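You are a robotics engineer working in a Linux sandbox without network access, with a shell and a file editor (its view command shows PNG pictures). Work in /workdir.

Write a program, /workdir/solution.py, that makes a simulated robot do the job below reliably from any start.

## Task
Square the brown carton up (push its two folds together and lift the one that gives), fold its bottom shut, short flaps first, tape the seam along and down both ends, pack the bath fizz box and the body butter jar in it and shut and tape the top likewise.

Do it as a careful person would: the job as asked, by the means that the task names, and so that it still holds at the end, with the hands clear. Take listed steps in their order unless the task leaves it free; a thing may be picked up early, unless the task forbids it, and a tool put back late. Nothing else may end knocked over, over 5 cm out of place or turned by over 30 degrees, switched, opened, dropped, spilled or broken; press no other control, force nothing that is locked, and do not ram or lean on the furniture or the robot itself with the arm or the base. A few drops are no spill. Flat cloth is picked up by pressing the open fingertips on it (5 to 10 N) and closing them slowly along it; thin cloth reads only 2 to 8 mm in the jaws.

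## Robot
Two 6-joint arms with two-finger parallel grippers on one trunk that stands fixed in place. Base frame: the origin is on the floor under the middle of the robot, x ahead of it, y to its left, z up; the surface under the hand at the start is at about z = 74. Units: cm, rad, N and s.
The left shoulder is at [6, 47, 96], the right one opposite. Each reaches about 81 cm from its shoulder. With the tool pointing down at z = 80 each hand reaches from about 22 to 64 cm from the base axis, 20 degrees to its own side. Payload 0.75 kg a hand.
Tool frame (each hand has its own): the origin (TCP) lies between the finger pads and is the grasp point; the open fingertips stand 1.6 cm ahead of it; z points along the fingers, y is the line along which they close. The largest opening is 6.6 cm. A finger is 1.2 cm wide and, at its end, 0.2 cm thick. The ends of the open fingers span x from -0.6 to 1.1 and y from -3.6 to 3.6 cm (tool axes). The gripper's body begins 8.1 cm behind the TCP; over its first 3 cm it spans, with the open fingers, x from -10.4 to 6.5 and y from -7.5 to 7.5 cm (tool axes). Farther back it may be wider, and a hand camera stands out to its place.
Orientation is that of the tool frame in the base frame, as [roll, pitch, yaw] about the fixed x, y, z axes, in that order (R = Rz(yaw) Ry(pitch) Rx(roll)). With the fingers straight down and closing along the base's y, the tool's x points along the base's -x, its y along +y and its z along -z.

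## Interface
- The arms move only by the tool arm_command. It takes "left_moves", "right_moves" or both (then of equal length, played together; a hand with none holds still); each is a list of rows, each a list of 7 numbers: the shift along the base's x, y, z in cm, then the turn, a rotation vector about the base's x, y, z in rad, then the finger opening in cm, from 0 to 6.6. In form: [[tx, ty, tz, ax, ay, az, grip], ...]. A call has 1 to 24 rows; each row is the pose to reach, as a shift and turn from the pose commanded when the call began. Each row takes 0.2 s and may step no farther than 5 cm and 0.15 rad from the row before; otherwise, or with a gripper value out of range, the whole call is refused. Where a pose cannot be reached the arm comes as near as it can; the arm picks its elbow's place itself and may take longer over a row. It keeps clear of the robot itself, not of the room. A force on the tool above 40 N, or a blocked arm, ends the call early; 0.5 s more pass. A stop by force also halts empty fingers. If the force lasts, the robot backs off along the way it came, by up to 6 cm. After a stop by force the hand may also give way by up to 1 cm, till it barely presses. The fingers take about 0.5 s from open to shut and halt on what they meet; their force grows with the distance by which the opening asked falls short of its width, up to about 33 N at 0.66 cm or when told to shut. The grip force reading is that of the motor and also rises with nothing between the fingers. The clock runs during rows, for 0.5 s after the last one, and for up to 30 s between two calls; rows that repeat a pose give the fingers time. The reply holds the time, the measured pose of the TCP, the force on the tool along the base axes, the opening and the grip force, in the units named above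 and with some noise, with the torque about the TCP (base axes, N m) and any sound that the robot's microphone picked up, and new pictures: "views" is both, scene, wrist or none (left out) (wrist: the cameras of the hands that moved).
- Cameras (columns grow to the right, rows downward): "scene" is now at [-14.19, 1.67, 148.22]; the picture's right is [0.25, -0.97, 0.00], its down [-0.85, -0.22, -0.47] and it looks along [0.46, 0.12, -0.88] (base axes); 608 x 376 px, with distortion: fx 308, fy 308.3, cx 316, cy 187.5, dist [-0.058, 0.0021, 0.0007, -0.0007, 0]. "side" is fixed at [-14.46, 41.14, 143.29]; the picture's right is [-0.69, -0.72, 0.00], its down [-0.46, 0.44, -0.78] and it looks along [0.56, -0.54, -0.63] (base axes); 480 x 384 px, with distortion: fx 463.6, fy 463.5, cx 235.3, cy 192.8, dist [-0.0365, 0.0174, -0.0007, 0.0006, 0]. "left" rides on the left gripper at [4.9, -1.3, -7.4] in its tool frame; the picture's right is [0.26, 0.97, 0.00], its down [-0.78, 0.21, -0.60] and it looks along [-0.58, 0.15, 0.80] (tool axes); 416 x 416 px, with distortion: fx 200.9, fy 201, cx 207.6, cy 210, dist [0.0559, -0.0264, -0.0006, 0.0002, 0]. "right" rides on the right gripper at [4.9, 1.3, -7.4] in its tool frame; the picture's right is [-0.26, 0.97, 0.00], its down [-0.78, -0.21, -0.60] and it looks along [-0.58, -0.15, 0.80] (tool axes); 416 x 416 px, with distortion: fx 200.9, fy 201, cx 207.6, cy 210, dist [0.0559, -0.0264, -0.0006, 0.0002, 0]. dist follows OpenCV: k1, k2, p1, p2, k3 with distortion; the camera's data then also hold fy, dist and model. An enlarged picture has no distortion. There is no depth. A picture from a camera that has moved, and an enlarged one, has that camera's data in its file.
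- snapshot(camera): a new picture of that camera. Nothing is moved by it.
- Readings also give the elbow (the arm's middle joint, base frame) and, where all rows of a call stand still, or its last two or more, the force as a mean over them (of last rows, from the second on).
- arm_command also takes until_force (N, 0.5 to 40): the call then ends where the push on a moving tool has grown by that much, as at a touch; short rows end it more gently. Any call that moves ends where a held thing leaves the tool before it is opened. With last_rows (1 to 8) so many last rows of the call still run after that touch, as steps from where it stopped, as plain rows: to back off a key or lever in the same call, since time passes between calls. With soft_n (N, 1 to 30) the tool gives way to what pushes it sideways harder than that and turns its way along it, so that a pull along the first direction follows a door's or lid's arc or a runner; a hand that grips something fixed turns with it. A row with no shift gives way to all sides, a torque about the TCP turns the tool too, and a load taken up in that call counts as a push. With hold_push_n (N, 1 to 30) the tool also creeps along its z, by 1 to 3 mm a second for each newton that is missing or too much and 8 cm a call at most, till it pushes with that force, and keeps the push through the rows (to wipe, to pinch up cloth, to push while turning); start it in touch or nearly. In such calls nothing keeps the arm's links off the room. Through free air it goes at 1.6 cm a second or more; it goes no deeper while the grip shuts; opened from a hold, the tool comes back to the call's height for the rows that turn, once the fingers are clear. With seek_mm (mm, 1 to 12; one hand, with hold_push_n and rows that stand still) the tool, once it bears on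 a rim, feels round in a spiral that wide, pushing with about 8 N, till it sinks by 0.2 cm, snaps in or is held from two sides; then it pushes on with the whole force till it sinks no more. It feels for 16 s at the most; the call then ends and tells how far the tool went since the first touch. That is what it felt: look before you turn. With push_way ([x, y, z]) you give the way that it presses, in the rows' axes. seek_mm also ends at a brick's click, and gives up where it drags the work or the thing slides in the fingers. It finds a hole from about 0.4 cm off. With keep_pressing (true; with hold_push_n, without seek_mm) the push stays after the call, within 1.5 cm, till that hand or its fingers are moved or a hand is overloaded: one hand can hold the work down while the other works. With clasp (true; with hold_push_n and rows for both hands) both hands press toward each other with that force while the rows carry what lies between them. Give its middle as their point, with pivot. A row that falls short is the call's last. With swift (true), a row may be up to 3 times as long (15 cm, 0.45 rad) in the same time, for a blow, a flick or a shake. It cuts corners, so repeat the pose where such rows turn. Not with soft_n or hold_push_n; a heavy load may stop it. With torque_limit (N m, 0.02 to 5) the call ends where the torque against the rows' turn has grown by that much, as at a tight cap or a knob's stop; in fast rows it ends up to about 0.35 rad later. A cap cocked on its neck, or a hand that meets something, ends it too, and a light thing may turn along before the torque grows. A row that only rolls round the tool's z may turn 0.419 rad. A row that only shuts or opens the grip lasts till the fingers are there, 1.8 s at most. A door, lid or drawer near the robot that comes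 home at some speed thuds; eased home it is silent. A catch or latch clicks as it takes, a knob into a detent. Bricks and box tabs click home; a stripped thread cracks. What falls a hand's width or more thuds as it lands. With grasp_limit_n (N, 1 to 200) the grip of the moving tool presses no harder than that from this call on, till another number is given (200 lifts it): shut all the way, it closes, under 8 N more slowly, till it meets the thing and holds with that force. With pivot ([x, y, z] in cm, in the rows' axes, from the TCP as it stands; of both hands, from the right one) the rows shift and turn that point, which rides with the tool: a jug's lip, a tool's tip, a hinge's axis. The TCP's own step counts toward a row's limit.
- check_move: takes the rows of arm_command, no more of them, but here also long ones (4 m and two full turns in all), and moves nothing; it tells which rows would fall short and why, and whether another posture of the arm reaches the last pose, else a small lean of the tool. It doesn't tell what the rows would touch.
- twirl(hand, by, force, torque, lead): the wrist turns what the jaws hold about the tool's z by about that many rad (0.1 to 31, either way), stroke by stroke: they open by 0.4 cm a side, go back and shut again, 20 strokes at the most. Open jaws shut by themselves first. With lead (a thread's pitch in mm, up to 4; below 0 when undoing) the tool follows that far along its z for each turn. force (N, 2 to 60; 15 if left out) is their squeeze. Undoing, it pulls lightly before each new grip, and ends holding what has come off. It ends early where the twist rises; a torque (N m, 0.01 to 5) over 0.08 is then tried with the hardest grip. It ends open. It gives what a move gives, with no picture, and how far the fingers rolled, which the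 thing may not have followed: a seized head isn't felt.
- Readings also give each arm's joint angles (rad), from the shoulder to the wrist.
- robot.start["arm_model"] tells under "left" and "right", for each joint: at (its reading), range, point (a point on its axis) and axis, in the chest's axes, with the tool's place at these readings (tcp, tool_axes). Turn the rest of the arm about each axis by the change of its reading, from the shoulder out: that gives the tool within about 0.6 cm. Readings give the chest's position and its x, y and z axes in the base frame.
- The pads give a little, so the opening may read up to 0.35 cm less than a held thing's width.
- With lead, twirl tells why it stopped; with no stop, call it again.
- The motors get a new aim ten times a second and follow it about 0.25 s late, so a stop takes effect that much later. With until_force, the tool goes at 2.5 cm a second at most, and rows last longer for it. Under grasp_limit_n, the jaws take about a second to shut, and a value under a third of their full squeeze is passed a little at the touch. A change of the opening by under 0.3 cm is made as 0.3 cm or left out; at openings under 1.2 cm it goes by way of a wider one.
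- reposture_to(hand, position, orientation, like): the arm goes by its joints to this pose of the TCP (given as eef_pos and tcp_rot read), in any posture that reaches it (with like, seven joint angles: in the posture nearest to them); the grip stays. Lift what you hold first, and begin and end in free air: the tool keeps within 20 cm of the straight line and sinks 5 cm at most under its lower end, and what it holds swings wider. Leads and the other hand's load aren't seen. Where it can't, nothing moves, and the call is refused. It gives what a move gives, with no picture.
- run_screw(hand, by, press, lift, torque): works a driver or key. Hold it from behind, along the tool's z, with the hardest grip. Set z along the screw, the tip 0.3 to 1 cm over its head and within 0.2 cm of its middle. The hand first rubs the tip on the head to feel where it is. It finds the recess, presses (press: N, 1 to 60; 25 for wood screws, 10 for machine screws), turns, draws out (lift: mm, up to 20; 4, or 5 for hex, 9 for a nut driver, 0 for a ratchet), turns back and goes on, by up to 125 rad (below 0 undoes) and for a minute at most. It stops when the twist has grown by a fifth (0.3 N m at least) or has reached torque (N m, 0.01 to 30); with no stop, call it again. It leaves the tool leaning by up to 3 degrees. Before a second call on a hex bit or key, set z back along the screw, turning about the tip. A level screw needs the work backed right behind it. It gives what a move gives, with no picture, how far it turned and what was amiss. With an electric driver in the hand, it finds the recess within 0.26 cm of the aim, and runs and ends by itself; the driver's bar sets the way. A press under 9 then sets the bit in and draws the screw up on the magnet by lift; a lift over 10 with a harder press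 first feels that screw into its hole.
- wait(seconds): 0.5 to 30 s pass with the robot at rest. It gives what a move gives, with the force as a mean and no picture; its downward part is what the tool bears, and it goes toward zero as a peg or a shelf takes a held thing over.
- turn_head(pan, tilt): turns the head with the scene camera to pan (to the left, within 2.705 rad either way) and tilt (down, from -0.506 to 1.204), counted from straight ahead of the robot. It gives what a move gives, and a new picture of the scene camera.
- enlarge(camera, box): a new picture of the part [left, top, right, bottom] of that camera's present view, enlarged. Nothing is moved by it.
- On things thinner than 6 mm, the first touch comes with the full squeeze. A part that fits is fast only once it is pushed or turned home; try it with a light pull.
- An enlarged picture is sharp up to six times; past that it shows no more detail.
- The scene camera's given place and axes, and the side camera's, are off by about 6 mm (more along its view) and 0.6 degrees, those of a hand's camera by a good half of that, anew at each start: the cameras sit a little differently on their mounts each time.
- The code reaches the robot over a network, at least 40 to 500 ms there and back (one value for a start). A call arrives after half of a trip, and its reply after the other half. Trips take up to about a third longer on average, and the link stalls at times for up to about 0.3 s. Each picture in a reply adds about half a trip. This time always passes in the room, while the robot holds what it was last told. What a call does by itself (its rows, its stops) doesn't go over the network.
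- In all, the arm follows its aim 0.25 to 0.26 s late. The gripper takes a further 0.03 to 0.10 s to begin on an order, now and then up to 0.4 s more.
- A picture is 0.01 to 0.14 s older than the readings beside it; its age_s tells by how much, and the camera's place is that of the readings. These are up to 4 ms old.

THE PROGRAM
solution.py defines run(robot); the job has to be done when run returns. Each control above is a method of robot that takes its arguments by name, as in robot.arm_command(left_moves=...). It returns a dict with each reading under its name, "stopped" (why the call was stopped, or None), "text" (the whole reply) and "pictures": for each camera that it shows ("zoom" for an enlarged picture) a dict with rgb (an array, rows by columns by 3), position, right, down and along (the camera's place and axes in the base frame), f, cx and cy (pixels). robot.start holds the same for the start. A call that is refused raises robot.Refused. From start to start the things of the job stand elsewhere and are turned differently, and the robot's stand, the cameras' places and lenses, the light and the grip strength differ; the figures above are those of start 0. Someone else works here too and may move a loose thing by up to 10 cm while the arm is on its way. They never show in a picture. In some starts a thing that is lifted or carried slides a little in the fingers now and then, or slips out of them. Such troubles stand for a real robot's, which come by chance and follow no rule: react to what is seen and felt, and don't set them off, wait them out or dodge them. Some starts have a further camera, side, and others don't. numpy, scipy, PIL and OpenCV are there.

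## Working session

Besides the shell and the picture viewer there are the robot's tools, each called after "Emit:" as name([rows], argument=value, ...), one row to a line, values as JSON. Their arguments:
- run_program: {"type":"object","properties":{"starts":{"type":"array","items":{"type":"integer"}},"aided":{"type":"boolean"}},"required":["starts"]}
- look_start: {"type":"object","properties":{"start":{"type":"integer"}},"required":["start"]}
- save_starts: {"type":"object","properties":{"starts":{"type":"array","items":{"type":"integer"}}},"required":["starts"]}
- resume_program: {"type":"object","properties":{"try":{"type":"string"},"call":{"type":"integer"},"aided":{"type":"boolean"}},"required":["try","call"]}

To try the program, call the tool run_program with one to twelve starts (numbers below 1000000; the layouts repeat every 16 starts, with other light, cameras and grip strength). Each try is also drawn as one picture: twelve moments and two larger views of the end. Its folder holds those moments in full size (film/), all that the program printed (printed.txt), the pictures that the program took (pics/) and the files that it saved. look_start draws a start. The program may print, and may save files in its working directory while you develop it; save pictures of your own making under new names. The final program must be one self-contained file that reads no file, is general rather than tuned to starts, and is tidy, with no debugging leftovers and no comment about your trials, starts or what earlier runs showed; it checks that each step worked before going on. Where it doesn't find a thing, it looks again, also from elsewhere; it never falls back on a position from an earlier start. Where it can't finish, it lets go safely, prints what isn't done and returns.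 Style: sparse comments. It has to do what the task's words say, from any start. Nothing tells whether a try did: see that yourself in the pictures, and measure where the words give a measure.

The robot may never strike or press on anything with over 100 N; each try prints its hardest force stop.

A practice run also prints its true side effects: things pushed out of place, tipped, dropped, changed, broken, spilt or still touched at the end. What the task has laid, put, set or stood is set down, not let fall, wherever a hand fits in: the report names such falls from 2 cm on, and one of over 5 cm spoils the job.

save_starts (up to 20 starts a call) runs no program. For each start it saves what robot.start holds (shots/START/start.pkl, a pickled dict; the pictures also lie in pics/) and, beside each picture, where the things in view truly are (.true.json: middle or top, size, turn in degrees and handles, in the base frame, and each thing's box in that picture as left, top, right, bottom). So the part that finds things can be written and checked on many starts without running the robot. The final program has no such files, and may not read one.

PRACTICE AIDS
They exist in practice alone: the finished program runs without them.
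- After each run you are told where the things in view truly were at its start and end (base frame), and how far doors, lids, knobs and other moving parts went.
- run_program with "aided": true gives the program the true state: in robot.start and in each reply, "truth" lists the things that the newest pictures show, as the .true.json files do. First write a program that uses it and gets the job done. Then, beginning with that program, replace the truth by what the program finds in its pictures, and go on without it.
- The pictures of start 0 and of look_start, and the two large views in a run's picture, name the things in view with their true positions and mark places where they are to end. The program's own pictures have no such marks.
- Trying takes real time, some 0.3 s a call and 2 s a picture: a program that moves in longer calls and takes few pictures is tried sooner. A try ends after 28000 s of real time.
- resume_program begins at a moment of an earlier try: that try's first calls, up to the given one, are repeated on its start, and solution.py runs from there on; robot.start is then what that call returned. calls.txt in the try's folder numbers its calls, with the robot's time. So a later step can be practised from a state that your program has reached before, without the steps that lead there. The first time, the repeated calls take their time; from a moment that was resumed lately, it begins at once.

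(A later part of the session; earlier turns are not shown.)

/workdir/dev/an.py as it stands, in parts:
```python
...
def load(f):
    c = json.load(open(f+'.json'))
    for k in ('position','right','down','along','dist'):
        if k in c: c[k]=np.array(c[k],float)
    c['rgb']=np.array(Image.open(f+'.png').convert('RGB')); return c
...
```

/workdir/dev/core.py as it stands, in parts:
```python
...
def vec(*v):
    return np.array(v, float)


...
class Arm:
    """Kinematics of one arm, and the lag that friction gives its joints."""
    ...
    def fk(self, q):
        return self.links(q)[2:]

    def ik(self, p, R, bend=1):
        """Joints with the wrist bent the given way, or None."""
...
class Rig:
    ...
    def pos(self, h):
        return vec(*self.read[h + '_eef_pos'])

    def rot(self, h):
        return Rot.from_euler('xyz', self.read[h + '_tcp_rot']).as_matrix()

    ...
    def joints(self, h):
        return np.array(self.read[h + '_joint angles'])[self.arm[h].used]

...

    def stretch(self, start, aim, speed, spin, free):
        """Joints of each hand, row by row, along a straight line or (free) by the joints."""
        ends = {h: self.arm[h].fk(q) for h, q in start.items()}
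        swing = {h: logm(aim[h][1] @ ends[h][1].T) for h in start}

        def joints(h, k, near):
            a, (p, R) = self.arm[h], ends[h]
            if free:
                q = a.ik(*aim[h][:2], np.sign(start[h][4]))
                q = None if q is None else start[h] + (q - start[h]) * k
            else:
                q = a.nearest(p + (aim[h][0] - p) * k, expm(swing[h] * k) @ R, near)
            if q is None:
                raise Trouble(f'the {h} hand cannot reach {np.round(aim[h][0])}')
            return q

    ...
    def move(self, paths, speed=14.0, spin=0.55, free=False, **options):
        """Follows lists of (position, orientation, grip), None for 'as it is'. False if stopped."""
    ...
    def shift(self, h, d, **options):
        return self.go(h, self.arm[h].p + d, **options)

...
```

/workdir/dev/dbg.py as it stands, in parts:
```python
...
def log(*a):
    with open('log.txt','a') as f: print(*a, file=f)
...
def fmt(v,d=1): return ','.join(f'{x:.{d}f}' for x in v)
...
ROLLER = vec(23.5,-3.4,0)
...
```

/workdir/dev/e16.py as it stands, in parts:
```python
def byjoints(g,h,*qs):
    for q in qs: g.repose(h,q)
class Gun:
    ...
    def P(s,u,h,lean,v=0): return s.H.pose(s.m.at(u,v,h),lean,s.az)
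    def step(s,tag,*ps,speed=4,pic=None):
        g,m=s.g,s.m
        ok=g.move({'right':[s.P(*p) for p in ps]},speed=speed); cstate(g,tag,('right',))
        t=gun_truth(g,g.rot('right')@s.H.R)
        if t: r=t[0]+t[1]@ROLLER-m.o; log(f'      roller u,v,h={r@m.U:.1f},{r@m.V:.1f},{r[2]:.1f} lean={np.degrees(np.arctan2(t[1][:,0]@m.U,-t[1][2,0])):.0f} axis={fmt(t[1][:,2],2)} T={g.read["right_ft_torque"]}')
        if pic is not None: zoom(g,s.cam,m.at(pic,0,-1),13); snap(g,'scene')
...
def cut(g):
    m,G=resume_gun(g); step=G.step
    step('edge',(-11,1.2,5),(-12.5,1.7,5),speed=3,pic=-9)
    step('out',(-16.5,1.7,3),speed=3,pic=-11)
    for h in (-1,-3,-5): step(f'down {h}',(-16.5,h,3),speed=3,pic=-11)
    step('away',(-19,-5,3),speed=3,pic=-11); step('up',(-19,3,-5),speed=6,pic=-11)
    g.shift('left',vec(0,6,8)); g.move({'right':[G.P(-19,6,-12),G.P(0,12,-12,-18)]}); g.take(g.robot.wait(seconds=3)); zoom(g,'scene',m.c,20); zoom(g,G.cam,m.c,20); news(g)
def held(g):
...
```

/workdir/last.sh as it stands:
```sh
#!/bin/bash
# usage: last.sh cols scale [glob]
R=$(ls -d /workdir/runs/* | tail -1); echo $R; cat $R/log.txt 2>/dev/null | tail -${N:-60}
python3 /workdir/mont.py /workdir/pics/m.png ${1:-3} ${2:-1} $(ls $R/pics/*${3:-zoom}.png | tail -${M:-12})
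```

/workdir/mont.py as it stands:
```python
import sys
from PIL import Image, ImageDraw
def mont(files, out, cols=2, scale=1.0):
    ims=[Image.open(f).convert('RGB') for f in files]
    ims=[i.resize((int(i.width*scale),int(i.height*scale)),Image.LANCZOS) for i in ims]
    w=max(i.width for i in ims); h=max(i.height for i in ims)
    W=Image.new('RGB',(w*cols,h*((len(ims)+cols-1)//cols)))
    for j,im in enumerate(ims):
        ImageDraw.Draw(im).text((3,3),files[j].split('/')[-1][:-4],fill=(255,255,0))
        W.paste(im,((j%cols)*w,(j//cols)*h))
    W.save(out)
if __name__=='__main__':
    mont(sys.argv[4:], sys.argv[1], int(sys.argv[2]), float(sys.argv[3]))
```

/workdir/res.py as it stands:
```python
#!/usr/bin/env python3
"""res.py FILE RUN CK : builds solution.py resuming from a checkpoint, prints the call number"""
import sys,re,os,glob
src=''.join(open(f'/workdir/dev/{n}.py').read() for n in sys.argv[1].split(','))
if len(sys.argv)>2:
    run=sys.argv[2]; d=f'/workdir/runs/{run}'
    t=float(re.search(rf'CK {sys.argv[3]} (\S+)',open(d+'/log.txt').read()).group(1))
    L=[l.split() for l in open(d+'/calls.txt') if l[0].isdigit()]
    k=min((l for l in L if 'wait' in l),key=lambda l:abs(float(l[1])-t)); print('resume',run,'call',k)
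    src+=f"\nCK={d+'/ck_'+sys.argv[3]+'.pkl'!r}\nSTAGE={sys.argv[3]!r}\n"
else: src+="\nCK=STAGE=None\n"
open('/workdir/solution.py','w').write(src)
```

Emit:
resume_program(try="035_start44", call=153, aided=true)

```text
start 44: the program crashed; ended at 251 s after 3 calls; force stops 0; side effects: order carton back bottom is still touched; order carton front bottom is still touched; order gun is still touched; picture: runs/036_start44/film.png
truly, at the start (base frame, cm): brown carton middle [34.7, -1.9, 74.2], turned -87.0 degrees; bath fizz box middle [46.5, 24.7, 77.4], turned -86.0 degrees; brown carton inside top [31.0, -2.1, 81.8], turned -87.0 degrees; body butter jar middle [37.4, 24.5, 77.6], turned -89.0 degrees; brown carton left wall middle [34.6, 1.1, 74.8], turned to 2.0 degrees (shut 90.0, open 0.0); order board middle [41.7, 24.6, 74.4], turned -89.0 degrees; brown carton left top flap middle [42.3, 1.5, 74.8], turned to 0.0 degrees (shut 90.0, open 0.0); brown carton left bottom flap middle [26.9, 0.6, 74.8], turned to 0.0 degrees (shut 90.0, open 0.0); brown carton front top flap middle [42.9, -1.5, 74.2], turned to 0.0 degrees (shut 90.0, open 0.0); brown carton front bottom flap middle [26.6, -2.4, 74.2], turned to 0.0 degrees (shut 90.0, open 0.0); brown carton back wall middle [35.6, -16.9, 75.1], turned to 178.0 degrees (shut 90.0, open 0.0); brown carton back top flap middle [43.7, -16.5, 75.1], turned to 0.0 degrees (shut 90.0, open 0.0); brown carton back bottom flap middle [27.4, -17.4, 75.1], turned to 0.0 degrees (shut 90.0, open 0.0); brown carton right wall middle [35.7, -19.9, 74.4], turned to 2.0 degrees (shut 90.0, open 0.0); brown carton right top flap middle [43.5, -19.5, 74.4], turned to -0.0 degrees (shut 90.0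, open 0.0); brown carton right bottom flap middle [28.0, -20.3, 74.4], turned to -0.0 degrees (shut 90.0, open 0.0)
truly, at the end (base frame, cm): brown carton middle [33.5, 1.2, 85.9], turned 170.0 degrees; bath fizz box middle [46.5, 24.7, 77.4], turned -86.0 degrees; brown carton inside top [32.2, -6.3, 89.6], turned 170.0 degrees; body butter jar middle [37.4, 24.5, 77.6], turned -89.0 degrees; brown carton right bottom flap middle [25.2, -5.2, 89.8], turned to 90.0 degrees (shut 90.0, open 0.0); brown carton right wall middle [21.4, -4.4, 85.9], turned to 88.3 degrees (shut 90.0, open 0.0); red tape gun middle [40.8, -42.5, 105.6], turned 11.0 degrees; brown carton front bottom flap middle [32.8, -2.5, 90.2], turned to 90.3 degrees (shut 90.0, open 0.0); brown carton back bottom flap middle [31.1, -10.1, 90.3], turned to 88.6 degrees (shut 90.0, open 0.0); brown carton back wall middle [30.4, -13.8, 85.9], turned to 91.7 degrees (shut 90.0, open 0.0); brown carton left bottom flap middle [38.7, -7.4, 89.8], turned to 90.0 degrees (shut 90.0, open 0.0); brown carton right top flap middle [21.5, -4.4, 78.1], turned to 0.5 degrees (shut 90.0, open 0.0); brown carton front top flap middle [33.5, 1.4, 77.8], turned to -1.8 degrees (shut 90.0, open 0.0); brown carton back top flap middle [30.4, -13.5, 77.8], turned to 4.5 degrees (shut 90.0, open 0.0); brown carton left wall middle [42.5, -8.2, 85.9], turned to 88.3 degrees (shut 90.0, open 0.0); brown carton left top flap middle [42.5, -8.2, 78.1], turned to 0.0 degrees (shut 90.0, open 0.0)
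truly, parts that move: brown carton left wall turns from 90 (shut) to 0 (open) degrees: 2 at the start, 2 to 89.9 on the way, 88.3 at the end; brown carton left top flap turns from 90 (shut) to 0 (open) degrees: 0 at the start, 0 to 0 on the way, 0 at the end; brown carton left bottom flap turns from 90 (shut) to 0 (open) degrees: 0 at the start, 0 to 90 on the way, 90 at the end; brown carton front top flap turns from 90 (shut) to 0 (open) degrees: 0 at the start, -1.8 to 1.1 on the way, -1.8 at the end; brown carton front bottom flap turns from 90 (shut) to 0 (open) degrees: 0 at the start, 0 to 90.3 on the way, 90.3 at the end; brown carton back wall turns from 90 (shut) to 0 (open) degrees: 178 at the start, 90.1 to 178 on the way, 91.7 at the end; brown carton back top flap turns from 90 (shut) to 0 (open) degrees: 0 at the start, 0 to 4.5 on the way, 4.5 at the end; brown carton back bottom flap turns from 90 (shut) to 0 (open) degrees: 0 at the start, 0 to 88.7 on the way, 88.6 at the end
Traceback (most recent call last):
  File "solution.py", line 484, in run
    f(g); snap(g,'scene'); cstate(g,name); save_ck(g,name)
    ~^^^
  File "solution.py", line 627, in first
    g.shift('right',6*Z); byjoints(g,'right',q); snap(g,'scene'); G.H.update('upright')
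                          ~~~~~~~~^^^^^^^^^^^^^
  File "solution.py", line 610, in byjoints
    for q in qs: g.repose(h,q)
                 ~~~~~~~~^^^^^
  File "solution.py", line 169, in repose
    self.take(self.robot.reposture_to(hand=h, position=p.tolist(), like=like.tolist(),
              ~~~~~~~~~~~~~~~~~~~~~~~^^^^^^^^^^^^^^^^^^^^^^^^^^^^^^^^^^^^^^^^^^^^^^^^^
Refused: it found no way there; nothing moved
```

```bash
cd /workdir && python3 - <<'E'
s=open('dev/core.py').read()
s=s.replace("""    def stretch(self, start, aim, speed, spin, free):
        \"\"\"Joints of each hand, row by row, along a straight line or (free) by the joints.\"\"\"""","""    def stretch(self, start, aim, speed, spin, free):
        \"\"\"Joints, row by row: along a straight line, or by the joints to the wrist bend `free`.\"\"\"""")
s=s.replace("q = a.ik(*aim[h][:2], np.sign(start[h][4]))","q = a.ik(*aim[h][:2], np.sign(start[h][4]) if free is True else free)")
open('dev/core.py','w').write(s)
s=open('dev/e16.py').read()
s=s.replace("g.shift('right',6*Z); byjoints(g,'right',q);","g.shift('right',6*Z); g.move({'right':[(p,R,0)]},free=-1); log(g.joints('right'));")
open('dev/e16.py','w').write(s)
E
./res.py core,dbg,e11,e14,e15,e16 035_start44 gun && python3 dev/mock.py 12 2>&1 | tail -4; python3 - <<'E'
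import pickle,sys,numpy as np
sys.path.insert(0,'/workdir/dev')
from core import *
s=pickle.load(open('/workdir/shots/12/start.pkl','rb')); a=Arm(s,'right')
for c,q,o in pickle.load(open('/tmp/mock_start12/trace.pkl','rb'))[:26:2]:
    p,R=a.fk(q['right']); print(c,q['right'].round(2),p.round(),(p+R@vec(18.9,0,4.5)).round())
E
```

```text
resume 035_start44 call ['153', '249.0', 's', 'wait']
calls 54 clock 78
left qmin [ 0.69  0.05  1.12 -0.34  0.88 -1.97] qmax [1.34 0.62 1.75 0.66 1.29 1.93]
right qmin [-0.   -0.43  1.45 -1.82 -1.33 -0.12] qmax [1.37 0.49 2.33 0.04 1.6  2.97]
1 [ 0.05 -0.21  1.85  0.02  1.46  2.97] [ 36. -45. 104.] [ 55. -41. 101.]
1 [ 0.05 -0.21  1.73  0.02  1.6   2.97] [ 36. -45. 108.] [ 55. -41. 105.]
2 [ 0.05 -0.18  1.74 -0.08  1.45  2.9 ] [ 39. -47. 107.] [ 58. -42. 105.]
2 [ 0.04 -0.17  1.75 -0.17  1.31  2.83] [ 42. -49. 107.] [ 60. -42. 106.]
2 [ 0.04 -0.17  1.75 -0.25  1.17  2.75] [ 45. -50. 108.] [ 62. -42. 109.]
2 [ 0.04 -0.16  1.76 -0.34  1.03  2.68] [ 47. -51. 110.] [ 64. -41. 111.]
2 [ 0.04 -0.16  1.76 -0.42  0.89  2.61] [ 49. -52. 111.] [ 65. -40. 113.]
2 [ 0.03 -0.16  1.76 -0.51  0.75  2.53] [ 52. -52. 113.] [ 65. -38. 115.]
2 [ 0.03 -0.15  1.77 -0.6   0.61  2.46] [ 53. -52. 115.] [ 65. -36. 116.]
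2 [ 0.03 -0.15  1.77 -0.68  0.47  2.39] [ 55. -51. 117.] [ 65. -35. 116.]
2 [ 0.03 -0.14  1.77 -0.77  0.34  2.32] [ 56. -50. 119.] [ 64. -33. 117.]
2 [ 0.02 -0.14  1.77 -0.85  0.2   2.24] [ 57. -49. 121.] [ 63. -31. 116.]
2 [ 0.02 -0.13  1.78 -0.94  0.06  2.17] [ 58. -47. 122.] [ 62. -29. 116.]
```

Emit:
resume_program(try="035_start44", call=153, aided=true)

```text
start 44: the program ran to its end; ended at 328 s after 54 calls; force stops 0; side effects: order gun is still touched; picture: runs/037_start44/film.png
truly, at the start (base frame, cm): brown carton middle [34.7, -1.9, 74.2], turned -87.0 degrees; bath fizz box middle [46.5, 24.7, 77.4], turned -86.0 degrees; brown carton inside top [31.0, -2.1, 81.8], turned -87.0 degrees; body butter jar middle [37.4, 24.5, 77.6], turned -89.0 degrees; brown carton left wall middle [34.6, 1.1, 74.8], turned to 2.0 degrees (shut 90.0, open 0.0); order board middle [41.7, 24.6, 74.4], turned -89.0 degrees; brown carton left top flap middle [42.3, 1.5, 74.8], turned to 0.0 degrees (shut 90.0, open 0.0); brown carton left bottom flap middle [26.9, 0.6, 74.8], turned to 0.0 degrees (shut 90.0, open 0.0); brown carton front top flap middle [42.9, -1.5, 74.2], turned to 0.0 degrees (shut 90.0, open 0.0); brown carton front bottom flap middle [26.6, -2.4, 74.2], turned to 0.0 degrees (shut 90.0, open 0.0); brown carton back wall middle [35.6, -16.9, 75.1], turned to 178.0 degrees (shut 90.0, open 0.0); brown carton back top flap middle [43.7, -16.5, 75.1], turned to 0.0 degrees (shut 90.0, open 0.0); brown carton back bottom flap middle [27.4, -17.4, 75.1], turned to 0.0 degrees (shut 90.0, open 0.0); brown carton right wall middle [35.7, -19.9, 74.4], turned to 2.0 degrees (shut 90.0, open 0.0); brown carton right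 top flap middle [43.5, -19.5, 74.4], turned to -0.0 degrees (shut 90.0, open 0.0); brown carton right bottom flap middle [28.0, -20.3, 74.4], turned to -0.0 degrees (shut 90.0, open 0.0)
truly, at the end (base frame, cm): brown carton middle [33.6, 2.2, 85.9], turned 171.0 degrees; bath fizz box middle [46.5, 24.7, 77.4], turned -86.0 degrees; brown carton inside top [32.4, -5.4, 89.6], turned 171.0 degrees; body butter jar middle [37.4, 24.5, 77.6], turned -89.0 degrees; red tape gun middle [35.9, -25.4, 114.1], turned 172.0 degrees; brown carton front bottom flap middle [33.0, -1.6, 90.2], turned to 90.3 degrees (shut 90.0, open 0.0); brown carton left bottom flap middle [39.0, -6.4, 89.8], turned to 90.0 degrees (shut 90.0, open 0.0); brown carton right bottom flap middle [25.4, -4.3, 89.8], turned to 90.0 degrees (shut 90.0, open 0.0); brown carton back bottom flap middle [31.3, -9.1, 90.2], turned to 90.2 degrees (shut 90.0, open 0.0); brown carton right wall middle [21.6, -3.6, 85.9], turned to 88.3 degrees (shut 90.0, open 0.0); brown carton back wall middle [30.7, -12.9, 85.9], turned to 91.7 degrees (shut 90.0, open 0.0); brown carton left top flap middle [42.7, -7.1, 78.2], turned to 0.0 degrees (shut 90.0, open 0.0); brown carton right top flap middle [21.7, -3.6, 78.2], turned to 0.5 degrees (shut 90.0, open 0.0); order board middle [41.7, 24.6, 74.4], turned -89.0 degrees; carton leaflet middle [73.2, -5.2, 87.3], turned -96.0 degrees
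truly, parts that move: brown carton left wall turns from 90 (shut) to 0 (open) degrees: 2 at the start, 2 to 88.3 on the way, 88.3 at the end; brown carton left top flap turns from 90 (shut) to 0 (open) degrees: 0 at the start, 0 to 0 on the way, 0 at the end; brown carton left bottom flap turns from 90 (shut) to 0 (open) degrees: 0 at the start, 0 to 90 on the way, 90 at the end; brown carton front top flap turns from 90 (shut) to 0 (open) degrees: 0 at the start, -2.8 to 1.9 on the way, 1.9 at the end; brown carton front bottom flap turns from 90 (shut) to 0 (open) degrees: 0 at the start, 0 to 90.3 on the way, 90.3 at the end; brown carton back wall turns from 90 (shut) to 0 (open) degrees: 178 at the start, 91.7 to 178 on the way, 91.7 at the end; brown carton back top flap turns from 90 (shut) to 0 (open) degrees: 0 at the start, 0 to 5.4 on the way, 1.2 at the end; brown carton back bottom flap turns from 90 (shut) to 0 (open) degrees: 0 at the start, 0 to 90.3 on the way, 90.2 at the end
```

```bash
cd /workdir && N=60 ./last.sh 4 0.9 | grep -v "NEW\|KEY" | cut -c1-230 | sed 's/e1=.*top=[^ ]* //; s/T\[[^]]*\] //'
```

```text
/workdir/runs/037_start44
rim t=249 c=31.9,-6.3,85.9 th=88 B[90 89 90 90] | l 25.8,-4.9,90.8 e=0.3,-0.3,1.5 F=0,-0,16 | r 36.1,-45.4,98.9 e=-0.2,0.2,-0.2 F=0,1,-13 
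q [ 0.05 -0.16  1.93 -0.    1.37  2.98] [-0.01 -0.05  1.76 -1.8  -1.38  1.45]
[-0.01 -0.04  1.76 -1.81 -1.36  1.45]
   gun upright roller=40.0,-28.0,97.4 axis=-0.14,-0.99,-0.03 dR=-2.8,3.0,-0.2 droller=-0.7,0.6,0.3
   gun far roller=46.3,-8.9,84.4 axis=-0.21,-0.98,0.01 dR=2.1,-0.1,-0.5 droller=0.0,-0.0,0.1
press t=268 c=32.0,-6.3,85.9 th=88 B[90 89 90 90] | r 49.3,-7.5,102.5 e=0.9,-0.7,0.3 F=20,5,-6 
      roller u,v,h=11.9,-0.1,-5.2 lean=-6 axis=-0.18,-0.98,-0.02 T=[-0.14, -0.73, 0.35]
up t=270 c=31.9,-6.3,85.9 th=88 B[90 89 90 90] | r 49.6,-7.3,107.6 e=0.5,-0.4,0.0 F=2,1,-12  heard=rip
      roller u,v,h=12.0,-0.3,-0.1 lean=-6 axis=-0.16,-0.99,-0.01 T=[-0.08, -0.57, -0.41]
corner t=272 c=31.9,-6.3,85.9 th=88 B[90 89 90 90] | r 48.4,-7.1,109.0 e=0.6,-0.4,0.6 F=19,5,-1  heard=rip
      roller u,v,h=11.4,0.0,1.0 lean=-4 axis=-0.16,-0.99,-0.02 T=[-0.1, -0.47, 0.39]
top t=276 c=31.9,-6.3,85.9 th=88 B[90 90 90 90] | r 36.4,-4.8,110.3 e=-0.1,-0.2,1.3 F=11,7,1  heard=rip, rip
      roller u,v,h=-0.2,-0.0,1.8 lean=-2 axis=-0.21,-0.98,0.00 T=[0.1, 0.18, 0.31]
left up t=278 c=32.0,-6.1,85.9 th=88 B[90 90 90 90] | l 24.5,-4.6,92.6 e=0.0,-0.0,0.3 F=1,1,-7 | r 36.3,-4.8,110.3 e=-0.1,-0.2,1.3 F=11,7,1 
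steady t=297 c=31.9,-6.4,85.9 th=88 B[90 90 90 90] | l 34.8,-1.9,90.6 e=-0.1,-0.4,1.2 F=-1,1,12 | r 36.3,-4.8,110.3 e=-0.2,-0.1,1.3 F=11,8,0 
top t=300 c=31.9,-6.4,85.9 th=88 B[90 90 90 90] | r 25.4,-3.1,110.7 e=-0.1,-0.4,1.5 F=8,8,2  heard=rip, rip
      roller u,v,h=-9.7,-0.6,1.8 lean=3 axis=-0.16,-0.99,0.02 T=[0.05, 0.16, 0.39]
first t=300 c=31.9,-6.4,85.9 th=88 B[90 90 90 90] | l 34.8,-1.9,90.6 e=-0.1,-0.5,1.2 F=-0,1,13 | r 25.4,-3.1,110.7 e=-0.1,-0.4,1.5 F=8,8,2  heard=rip, rip
CK first 302.1
edge t=304 c=31.9,-6.4,85.9 th=88 B[90 90 90 90] | r 22.0,-2.4,110.6 e=-0.1,-0.3,0.4 F=8,11,-2 
      roller u,v,h=-13.3,-0.8,1.6 lean=2 axis=-0.18,-0.98,0.04 T=[0.09, 0.12, 0.34]
out t=307 c=31.9,-6.4,85.9 th=88 B[90 90 90 90] | r 18.8,-1.8,110.5 e=0.1,-0.3,0.4 F=7,12,-3 
      roller u,v,h=-17.4,-0.6,1.6 lean=-0 axis=-0.22,-0.97,0.03 T=[0.08, 0.05, 0.25]
down -1 t=309 c=31.9,-6.4,85.9 th=88 B[90 90 90 90] | r 18.7,-1.7,107.3 e=-0.0,-0.2,0.0 F=-1,1,3 
      roller u,v,h=-17.2,-0.3,-1.4 lean=0 axis=-0.27,-0.96,0.04 T=[-0.32, 0.02, -0.23]
down -3 t=311 c=31.9,-6.4,85.9 th=88 B[90 90 90 90] | r 18.8,-1.6,105.2 e=0.1,-0.1,-0.1 F=-1,-0,3 
      roller u,v,h=-16.7,0.5,-3.9 lean=1 axis=-0.19,-0.98,-0.02 T=[-0.37, 0.08, -0.16]
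down -5 t=313 c=31.9,-6.4,85.9 th=88 B[90 90 90 90] | r 18.4,-1.4,104.8 e=-0.3,0.1,1.4 F=-4,1,12 
      roller u,v,h=-17.3,0.7,-4.3 lean=0 axis=-0.20,-0.98,-0.02 T=[-0.46, 0.34, -0.15]
away t=315 c=31.9,-6.4,85.9 th=88 B[90 90 90 90] | r 16.5,-1.3,103.8 e=0.2,-0.3,0.5 F=4,9,-2  heard=snap
      roller u,v,h=-19.1,-0.3,-5.3 lean=1 axis=-0.20,-0.98,0.02 T=[0.39, 0.03, 0.02]
up t=318 c=31.9,-6.4,85.9 th=88 B[90 90 90 90] | r 18.8,-1.6,110.6 e=0.1,-0.1,-0.2 F=-1,3,-7 
      roller u,v,h=-19.7,-0.2,1.9 lean=-7 axis=-0.25,-0.97,0.04 T=[-0.04, -0.04, -0.36]
cut t=327 c=32.2,-5.3,85.9 th=88 B[90 90 90 90] | l 35.0,4.8,97.7 e=0.2,0.3,0.3 F=11,-11,-0 | r 36.2,-23.0,119.3 e=-0.2,-0.0,0.3 F=-10,1,-11 
CK cut 328.4
```

View /workdir/pics/m.png

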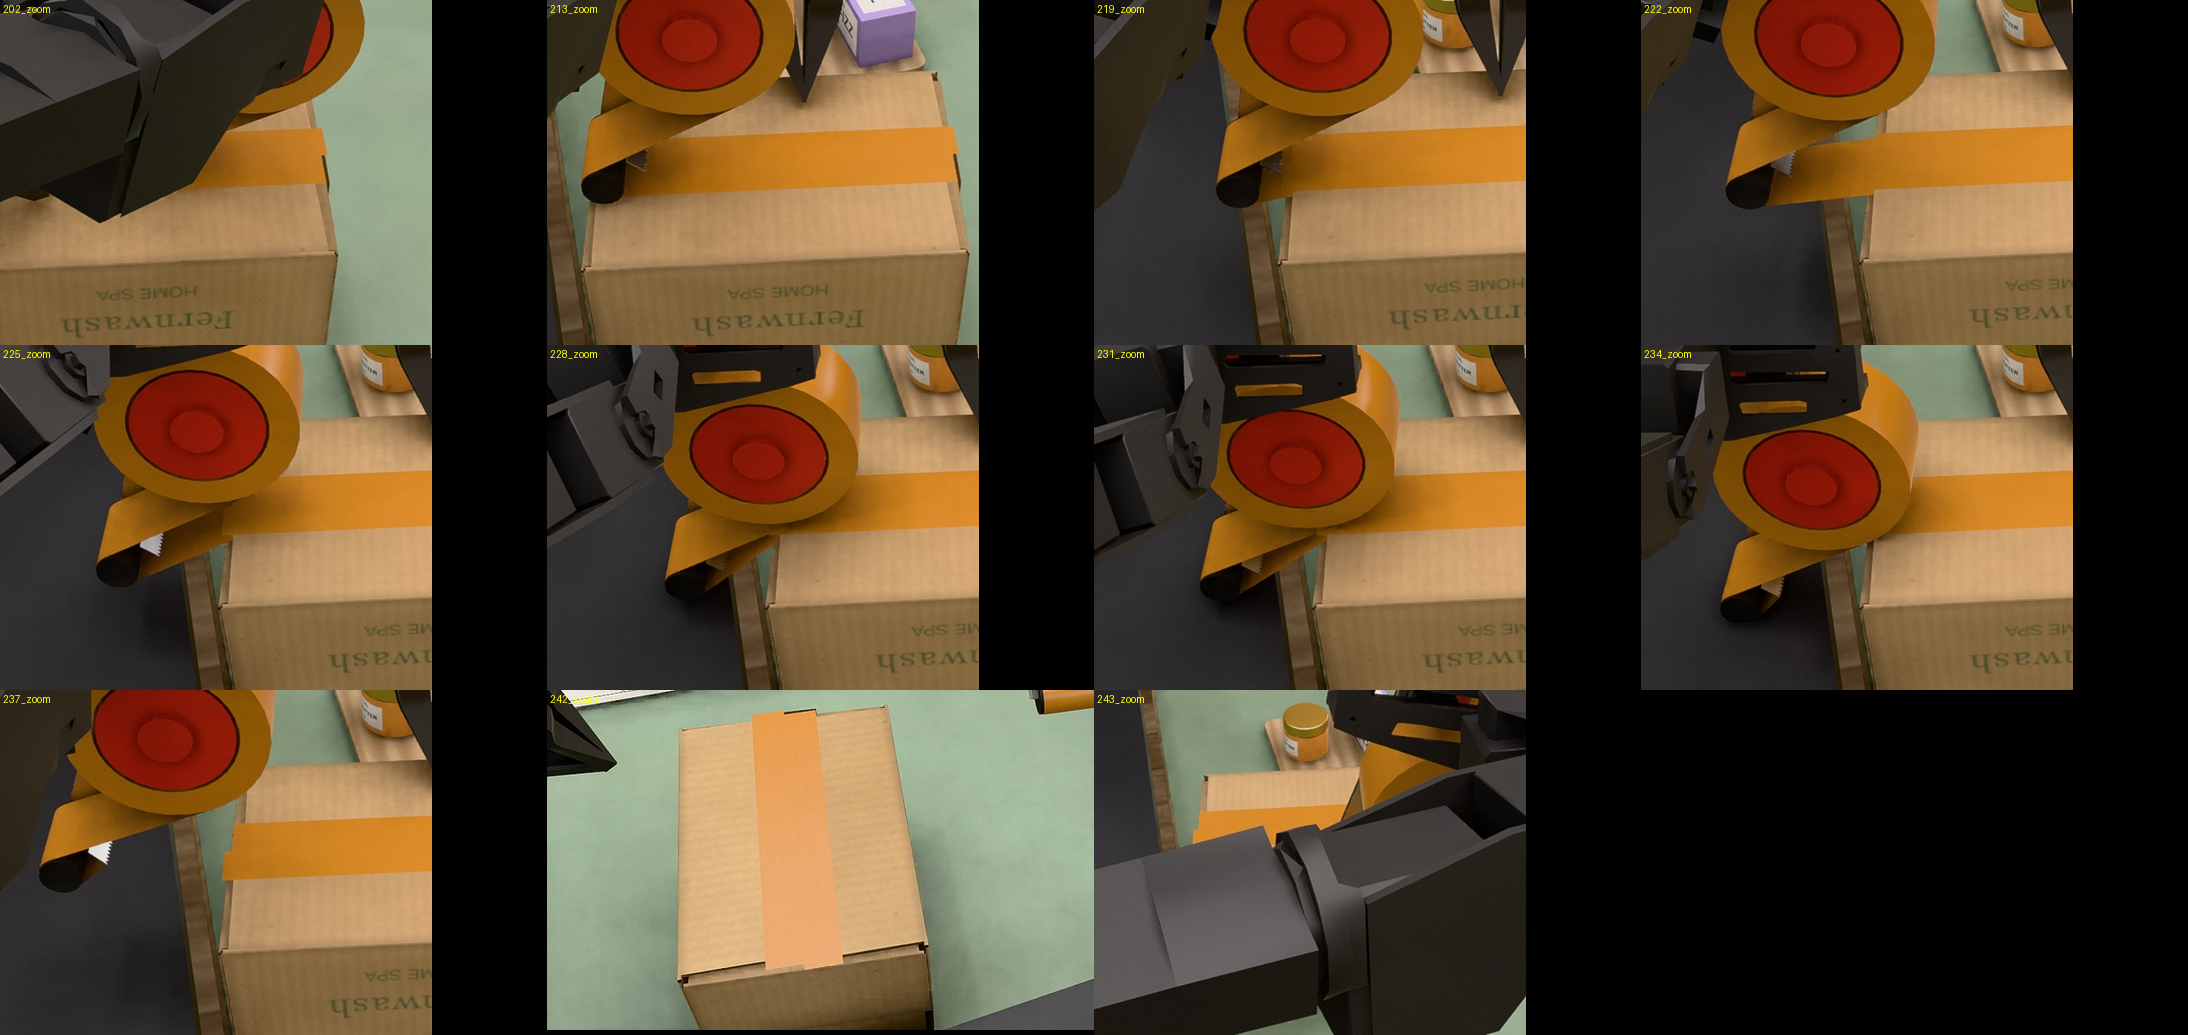

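```bash
cd /workdir && python3 - <<'E'
s=open('dev/e16.py').read()
i=s.index("    step('edge',(-11,1.2,5)"); j=s.index("    g.shift('left',vec(0,6,8))")
s=s[:i]+"""    G.cam='scene'
    step('lean',(-9,1.0,30),(-9.5,1.0,55),speed=3)
    step('edge',(-10.8,1.0,56),(-11.2,0.2,58),speed=2,pic=-9)
    for h in (-1.5,-3.5,-6): step(f'down {h}',(-10.6,h,58),speed=3,pic=-11)
    for L,u in ((48,-11),(38,-11.4),(28,-12)): step(f'tip {L}',(u,-6,L),speed=3,pic=-11)
    step('away',(-14,-6.2,28),speed=3,pic=-11); step('up',(-16,3,30),speed=6,pic=-11)
"""+s[j:]
s=s.replace("g.move({'right':[G.P(-19,6,-12),G.P(0,12,-12,-18)]})","g.move({'right':[G.P(0,7,30),G.P(4,10,0,-18)]})")
open('dev/e16.py','w').write(s)
E
./res.py core,dbg,e11,e14,e15,e16 037_start44 first && python3 dev/mock.py 12 2>&1 | tail -4
```

```text
resume 037_start44 call ['178', '302.1', 's', 'wait']
calls 38 clock 42
left qmin [0.76 0.24 1.46 0.6  0.85 1.9 ] qmax [0.86 0.52 1.54 0.63 1.03 1.92]
right qmin [ 0.14 -0.41  1.9  -1.85 -1.25 -1.87] qmax [ 1.82  0.18  2.36  1.4  -0.    1.56]
```

Emit:
resume_program(try="037_start44", call=178, aided=true)

```text
start 44: the program ran to its end; ended at 345 s after 38 calls; force stops 0; side effects: order gun is still touched; picture: runs/038_start44/film.png
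truly, at the start (base frame, cm): brown carton middle [34.7, -1.9, 74.2], turned -87.0 degrees; bath fizz box middle [46.5, 24.7, 77.4], turned -86.0 degrees; brown carton inside top [31.0, -2.1, 81.8], turned -87.0 degrees; body butter jar middle [37.4, 24.5, 77.6], turned -89.0 degrees; brown carton left wall middle [34.6, 1.1, 74.8], turned to 2.0 degrees (shut 90.0, open 0.0); order board middle [41.7, 24.6, 74.4], turned -89.0 degrees; brown carton left top flap middle [42.3, 1.5, 74.8], turned to 0.0 degrees (shut 90.0, open 0.0); brown carton left bottom flap middle [26.9, 0.6, 74.8], turned to 0.0 degrees (shut 90.0, open 0.0); brown carton front top flap middle [42.9, -1.5, 74.2], turned to 0.0 degrees (shut 90.0, open 0.0); brown carton front bottom flap middle [26.6, -2.4, 74.2], turned to 0.0 degrees (shut 90.0, open 0.0); brown carton back wall middle [35.6, -16.9, 75.1], turned to 178.0 degrees (shut 90.0, open 0.0); brown carton back top flap middle [43.7, -16.5, 75.1], turned to 0.0 degrees (shut 90.0, open 0.0); brown carton back bottom flap middle [27.4, -17.4, 75.1], turned to 0.0 degrees (shut 90.0, open 0.0); brown carton right wall middle [35.7, -19.9, 74.4], turned to 2.0 degrees (shut 90.0, open 0.0); brown carton right top flap middle [43.5, -19.5, 74.4], turned to -0.0 degrees (shut 90.0, open 0.0); brown carton right bottom flap middle [28.0, -20.3, 74.4], turned to -0.0 degrees (shut 90.0, open 0.0)
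truly, at the end (base frame, cm): brown carton middle [33.6, 2.3, 85.9], turned 170.0 degrees; bath fizz box middle [46.5, 24.7, 77.4], turned -86.0 degrees; brown carton inside top [32.3, -5.3, 89.6], turned 170.0 degrees; body butter jar middle [37.4, 24.5, 77.6], turned -89.0 degrees; red tape gun middle [38.0, -26.1, 113.9], turned -97.0 degrees; brown carton front bottom flap middle [33.0, -1.5, 90.2], turned to 90.3 degrees (shut 90.0, open 0.0); brown carton left bottom flap middle [38.9, -6.4, 89.8], turned to 90.0 degrees (shut 90.0, open 0.0); brown carton right bottom flap middle [25.3, -4.2, 89.8], turned to 90.0 degrees (shut 90.0, open 0.0); brown carton back bottom flap middle [31.2, -9.0, 90.2], turned to 90.3 degrees (shut 90.0, open 0.0); brown carton left wall middle [42.6, -7.2, 85.9], turned to 88.2 degrees (shut 90.0, open 0.0); brown carton right wall middle [21.6, -3.4, 85.9], turned to 88.2 degrees (shut 90.0, open 0.0); brown carton back wall middle [30.5, -12.8, 85.9], turned to 91.8 degrees (shut 90.0, open 0.0); brown carton left top flap middle [42.6, -7.2, 78.2], turned to 0.0 degrees (shut 90.0, open 0.0); brown carton right top flap middle [21.6, -3.4, 78.2], turned to 0.5 degrees (shut 90.0, open 0.0); brown carton back top flap middle [30.5, -12.7, 77.8], turned to 1.2 degrees (shut 90.0, open 0.0); order board middle [41.7, 24.6, 74.4], turned -89.0 degrees
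truly, parts that move: brown carton left wall turns from 90 (shut) to 0 (open) degrees: 2 at the start, 2 to 88.2 on the way, 88.2 at the end; brown carton left top flap turns from 90 (shut) to 0 (open) degrees: 0 at the start, 0 to 0 on the way, 0 at the end; brown carton left bottom flap turns from 90 (shut) to 0 (open) degrees: 0 at the start, 0 to 90 on the way, 90 at the end; brown carton front top flap turns from 90 (shut) to 0 (open) degrees: 0 at the start, -2.9 to 1.9 on the way, 1.9 at the end; brown carton front bottom flap turns from 90 (shut) to 0 (open) degrees: 0 at the start, 0 to 90.3 on the way, 90.3 at the end; brown carton back wall turns from 90 (shut) to 0 (open) degrees: 178 at the start, 91.7 to 178 on the way, 91.8 at the end; brown carton back top flap turns from 90 (shut) to 0 (open) degrees: 0 at the start, 0 to 5.5 on the way, 1.2 at the end; brown carton back bottom flap turns from 90 (shut) to 0 (open) degrees: 0 at the start, 0 to 90.3 on the way, 90.3 at the end
```

```bash
cd /workdir && N=60 ./last.sh 4 0.75 | grep -v "NEW\|KEY" | cut -c1-230 | sed 's/e1=.*top=[^ ]* //; s/T\[[^]]*\] //'
```

```text
/workdir/runs/038_start44
lean t=310 c=31.9,-6.4,85.9 th=88 B[90 90 90 90] | r 10.6,-0.3,104.6 e=0.3,-0.3,0.3 F=3,-1,6 
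      roller u,v,h=-7.0,-1.7,1.7 lean=58 axis=-0.27,-0.96,0.02 T=[-0.19, -0.53, 0.37]
edge t=313 c=31.9,-6.4,85.9 th=88 B[90 90 90 90] | r 8.1,0.3,103.4 e=0.1,-0.1,0.6 F=1,3,9 
      roller u,v,h=-8.7,-1.7,1.6 lean=62 axis=-0.28,-0.96,-0.00 T=[-0.39, -0.54, 0.26]
down -1.5 t=315 c=31.9,-6.4,85.9 th=88 B[90 90 90 90] | r 8.7,0.2,101.9 e=0.2,-0.1,0.8 F=-1,3,10 
      roller u,v,h=-7.0,-1.7,1.8 lean=68 axis=-0.27,-0.96,0.02 T=[-0.47, -0.83, 0.16]
down -3.5 t=316 c=31.9,-6.4,85.9 th=88 B[90 90 90 90] | r 8.8,0.3,99.9 e=0.2,-0.0,0.8 F=-2,4,10 
      roller u,v,h=-6.1,-2.3,1.8 lean=74 axis=-0.28,-0.96,0.05 T=[-0.56, -1.02, 0.2]
down -6 t=319 c=31.9,-6.5,85.9 th=88 B[90 90 90 90] | r 8.7,0.4,97.6 e=0.2,0.1,1.0 F=-2,5,10 
      roller u,v,h=-5.4,-3.1,1.7 lean=81 axis=-0.31,-0.94,0.10 T=[-0.7, -1.36, 0.27]
tip 48 t=321 c=31.9,-6.5,85.9 th=88 B[90 90 90 90] | r 10.6,0.0,100.1 e=0.1,0.1,1.3 F=-4,10,2 
      roller u,v,h=-4.6,-3.3,1.8 lean=73 axis=-0.30,-0.94,0.14 T=[-0.22, -1.71, -0.16]
tip 38 t=323 c=31.9,-6.5,85.9 th=88 B[90 90 90 90] | r 12.9,-0.5,102.3 e=0.1,-0.0,1.8 F=-2,4,4 
      roller u,v,h=-3.5,-3.5,1.8 lean=65 axis=-0.29,-0.95,0.16 T=[-0.14, -1.9, -0.01]
tip 28 t=325 c=31.9,-6.5,85.9 th=88 B[90 90 90 90] | r 15.4,-0.8,104.5 e=0.2,0.0,2.7 F=-3,-3,5 
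      roller u,v,h=-2.6,-3.1,1.9 lean=57 axis=-0.25,-0.95,0.16 T=[-0.56, -1.87, -0.42]
away t=327 c=31.9,-6.5,85.9 th=88 B[90 90 90 90] | r 13.6,-0.3,104.1 e=0.4,0.2,2.5 F=5,-8,12 
      roller u,v,h=-4.0,-3.1,1.9 lean=59 axis=-0.26,-0.95,0.17 T=[-0.87, -2.15, 0.44]
up t=330 c=31.9,-6.5,85.9 th=88 B[90 90 90 90] | r 10.8,-0.2,110.0 e=0.2,-0.2,-0.5 F=1,2,-10  heard=snap
      roller u,v,h=-16.5,-4.2,1.6 lean=25 axis=-0.31,-0.94,0.17 T=[0.11, 0.25, 0.32]
cut t=343 c=32.1,-5.3,85.9 th=88 B[90 90 90 90] | l 34.9,4.8,97.7 e=0.1,0.3,0.3 F=11,-12,-0 | r 36.5,-23.0,118.6 e=-0.2,0.0,0.5 F=-9,1,-9 
CK cut 344.9
```

View /workdir/pics/m.png

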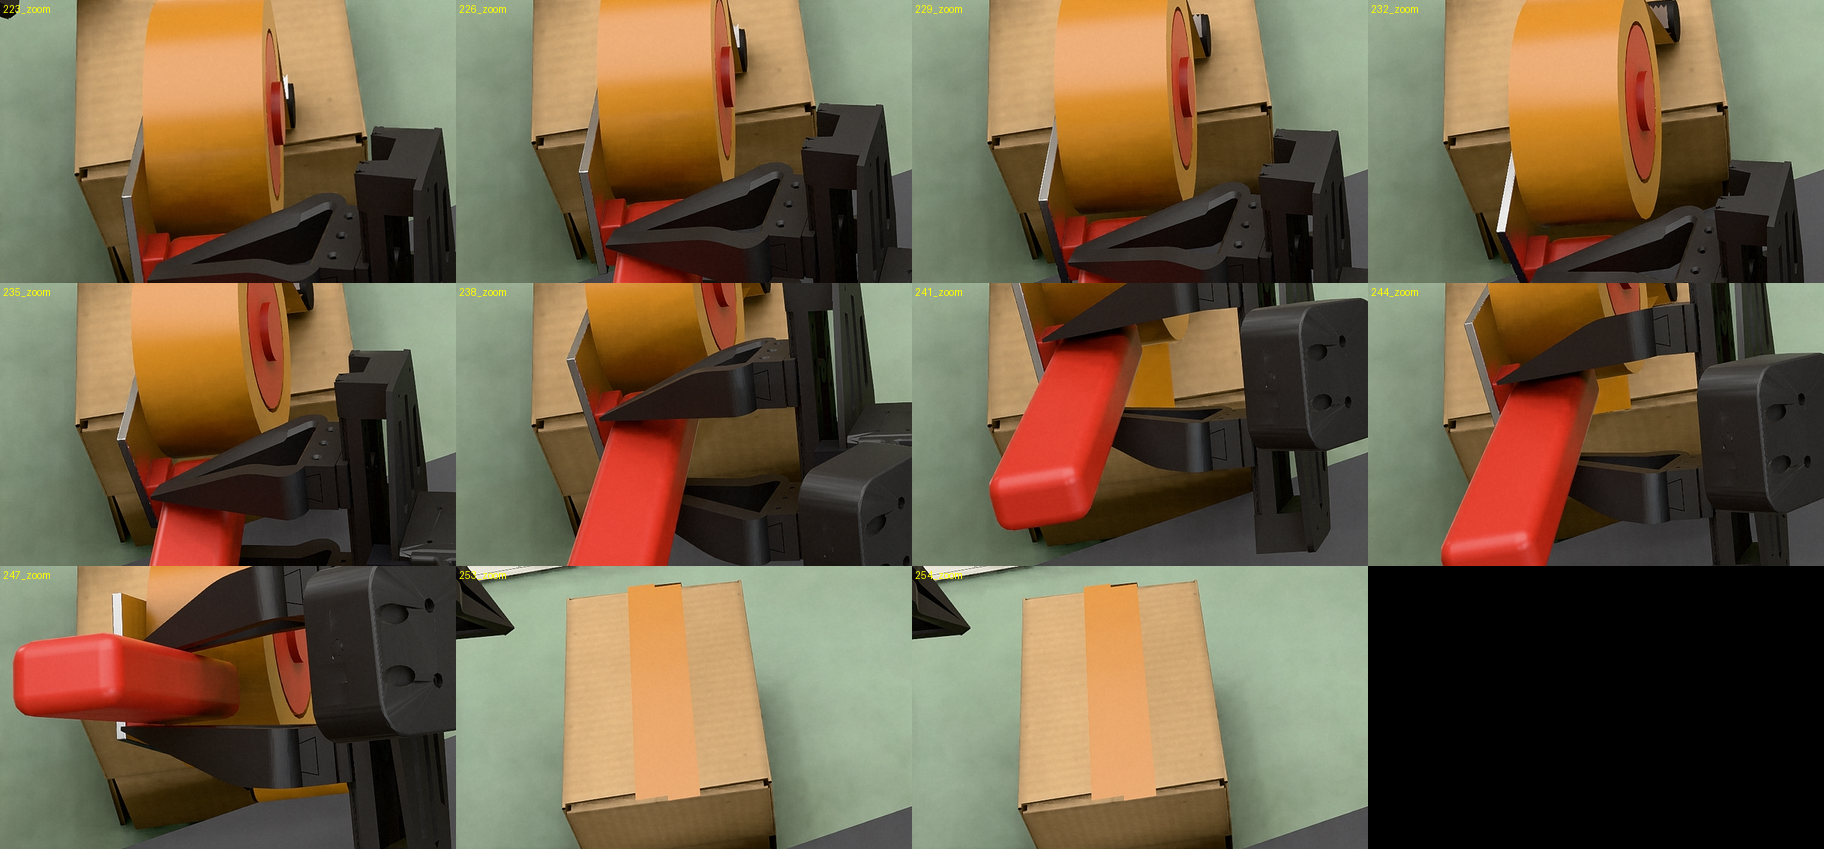

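```bash
cd /workdir && python3 - <<'E'
s=open('dev/e16.py').read()
i=s.index("    step('lean',(-9,1.0,30)"); j=s.index("    g.shift('left',vec(0,6,8))")
s=s[:i]+"""    step('edge',(-11,1.0,3),(-13.5,1.2,3),speed=3)
    step('lean',(-14,0.8,25),(-14,0.3,60),speed=3)
    for u in (-12.5,-11.5,-10.3): step(f'in {u}',(u,0.3,60),speed=2)
    for h in (-1,-2.5,-4): step(f'down {h}',(-10.3,h,60),speed=3,pic=-11)
    for L,u,h in ((50,-10.8,-4.5),(40,-11.2,-5),(30,-11.8,-5.5)): step(f'tip {L}',(u,h,L),speed=3,pic=-11)
    step('away',(-14,-6,30),speed=3,pic=-11); step('away',(-17,-5,30),speed=3); step('up',(-17,3,30),speed=6,pic=-11)
"""+s[j:]
s=s.replace("""T={g.read["right_ft_torque"]}')""","""T={g.read["right_ft_torque"]} est={fmt((g.pos("right")+g.rot("right")@(s.H.p+s.H.R@ROLLER)-m.o)@np.column_stack([m.U,m.V,Z]))}')""")
open('dev/e16.py','w').write(s)
E
./res.py core,dbg,e11,e14,e15,e16 037_start44 first && python3 dev/mock.py 12 2>&1 | tail -4
```

```text
resume 037_start44 call ['178', '302.1', 's', 'wait']
calls 40 clock 48
left qmin [0.76 0.24 1.46 0.6  0.85 1.9 ] qmax [0.86 0.52 1.54 0.63 1.03 1.92]
right qmin [ 0.14 -0.41  1.9  -1.85 -1.25 -1.89] qmax [ 1.92  0.14  2.34  1.43 -0.    1.56]
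```

Emit:
resume_program(try="037_start44", call=178, aided=true)

```text
start 44: the program ran to its end; ended at 351 s after 40 calls; force stops 0; side effects: order gun is still touched; picture: runs/039_start44/film.png
truly, at the start (base frame, cm): brown carton middle [34.7, -1.9, 74.2], turned -87.0 degrees; bath fizz box middle [46.5, 24.7, 77.4], turned -86.0 degrees; brown carton inside top [31.0, -2.1, 81.8], turned -87.0 degrees; body butter jar middle [37.4, 24.5, 77.6], turned -89.0 degrees; brown carton left wall middle [34.6, 1.1, 74.8], turned to 2.0 degrees (shut 90.0, open 0.0); order board middle [41.7, 24.6, 74.4], turned -89.0 degrees; brown carton left top flap middle [42.3, 1.5, 74.8], turned to 0.0 degrees (shut 90.0, open 0.0); brown carton left bottom flap middle [26.9, 0.6, 74.8], turned to 0.0 degrees (shut 90.0, open 0.0); brown carton front top flap middle [42.9, -1.5, 74.2], turned to 0.0 degrees (shut 90.0, open 0.0); brown carton front bottom flap middle [26.6, -2.4, 74.2], turned to 0.0 degrees (shut 90.0, open 0.0); brown carton back wall middle [35.6, -16.9, 75.1], turned to 178.0 degrees (shut 90.0, open 0.0); brown carton back top flap middle [43.7, -16.5, 75.1], turned to 0.0 degrees (shut 90.0, open 0.0); brown carton back bottom flap middle [27.4, -17.4, 75.1], turned to 0.0 degrees (shut 90.0, open 0.0); brown carton right wall middle [35.7, -19.9, 74.4], turned to 2.0 degrees (shut 90.0, open 0.0); brown carton right top flap middle [43.5, -19.5, 74.4], turned to -0.0 degrees (shut 90.0, open 0.0); brown carton right bottom flap middle [28.0, -20.3, 74.4], turned to -0.0 degrees (shut 90.0, open 0.0)
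truly, at the end (base frame, cm): brown carton middle [33.6, 2.1, 85.9], turned 174.0 degrees; bath fizz box middle [46.5, 24.7, 77.4], turned -86.0 degrees; brown carton inside top [32.8, -5.5, 89.6], turned 174.0 degrees; body butter jar middle [37.4, 24.5, 77.6], turned -89.0 degrees; red tape gun middle [38.1, -25.7, 113.8], turned -24.0 degrees; brown carton front bottom flap middle [33.2, -1.7, 90.2], turned to 90.2 degrees (shut 90.0, open 0.0); brown carton left bottom flap middle [39.5, -6.1, 89.8], turned to 89.9 degrees (shut 90.0, open 0.0); brown carton right bottom flap middle [25.8, -4.9, 89.8], turned to 89.9 degrees (shut 90.0, open 0.0); brown carton back bottom flap middle [32.0, -9.3, 90.2], turned to 90.2 degrees (shut 90.0, open 0.0); brown carton left wall middle [43.2, -6.6, 85.9], turned to 88.3 degrees (shut 90.0, open 0.0); brown carton right wall middle [22.0, -4.4, 85.9], turned to 88.3 degrees (shut 90.0, open 0.0); brown carton back wall middle [31.6, -13.1, 85.9], turned to 91.7 degrees (shut 90.0, open 0.0); brown carton left top flap middle [43.2, -6.6, 78.2], turned to 0.0 degrees (shut 90.0, open 0.0); brown carton right top flap middle [22.0, -4.4, 78.2], turned to 0.5 degrees (shut 90.0, open 0.0); brown carton back top flap middle [31.6, -13.1, 77.8], turned to 0.3 degrees (shut 90.0, open 0.0); order board middle [41.7, 24.6, 74.4], turned -89.0 degrees
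truly, parts that move: brown carton left wall turns from 90 (shut) to 0 (open) degrees: 2 at the start, 2 to 88.3 on the way, 88.3 at the end; brown carton left top flap turns from 90 (shut) to 0 (open) degrees: 0 at the start, 0 to 0 on the way, 0 at the end; brown carton left bottom flap turns from 90 (shut) to 0 (open) degrees: 0 at the start, 0 to 90 on the way, 89.9 at the end; brown carton front top flap turns from 90 (shut) to 0 (open) degrees: 0 at the start, -2.7 to 1.8 on the way, 1.8 at the end; brown carton front bottom flap turns from 90 (shut) to 0 (open) degrees: 0 at the start, 0 to 90.3 on the way, 90.2 at the end; brown carton back wall turns from 90 (shut) to 0 (open) degrees: 178 at the start, 91.7 to 178 on the way, 91.7 at the end; brown carton back top flap turns from 90 (shut) to 0 (open) degrees: 0 at the start, 0 to 5.3 on the way, 0.3 at the end; brown carton back bottom flap turns from 90 (shut) to 0 (open) degrees: 0 at the start, 0 to 90.2 on the way, 90.2 at the end
```

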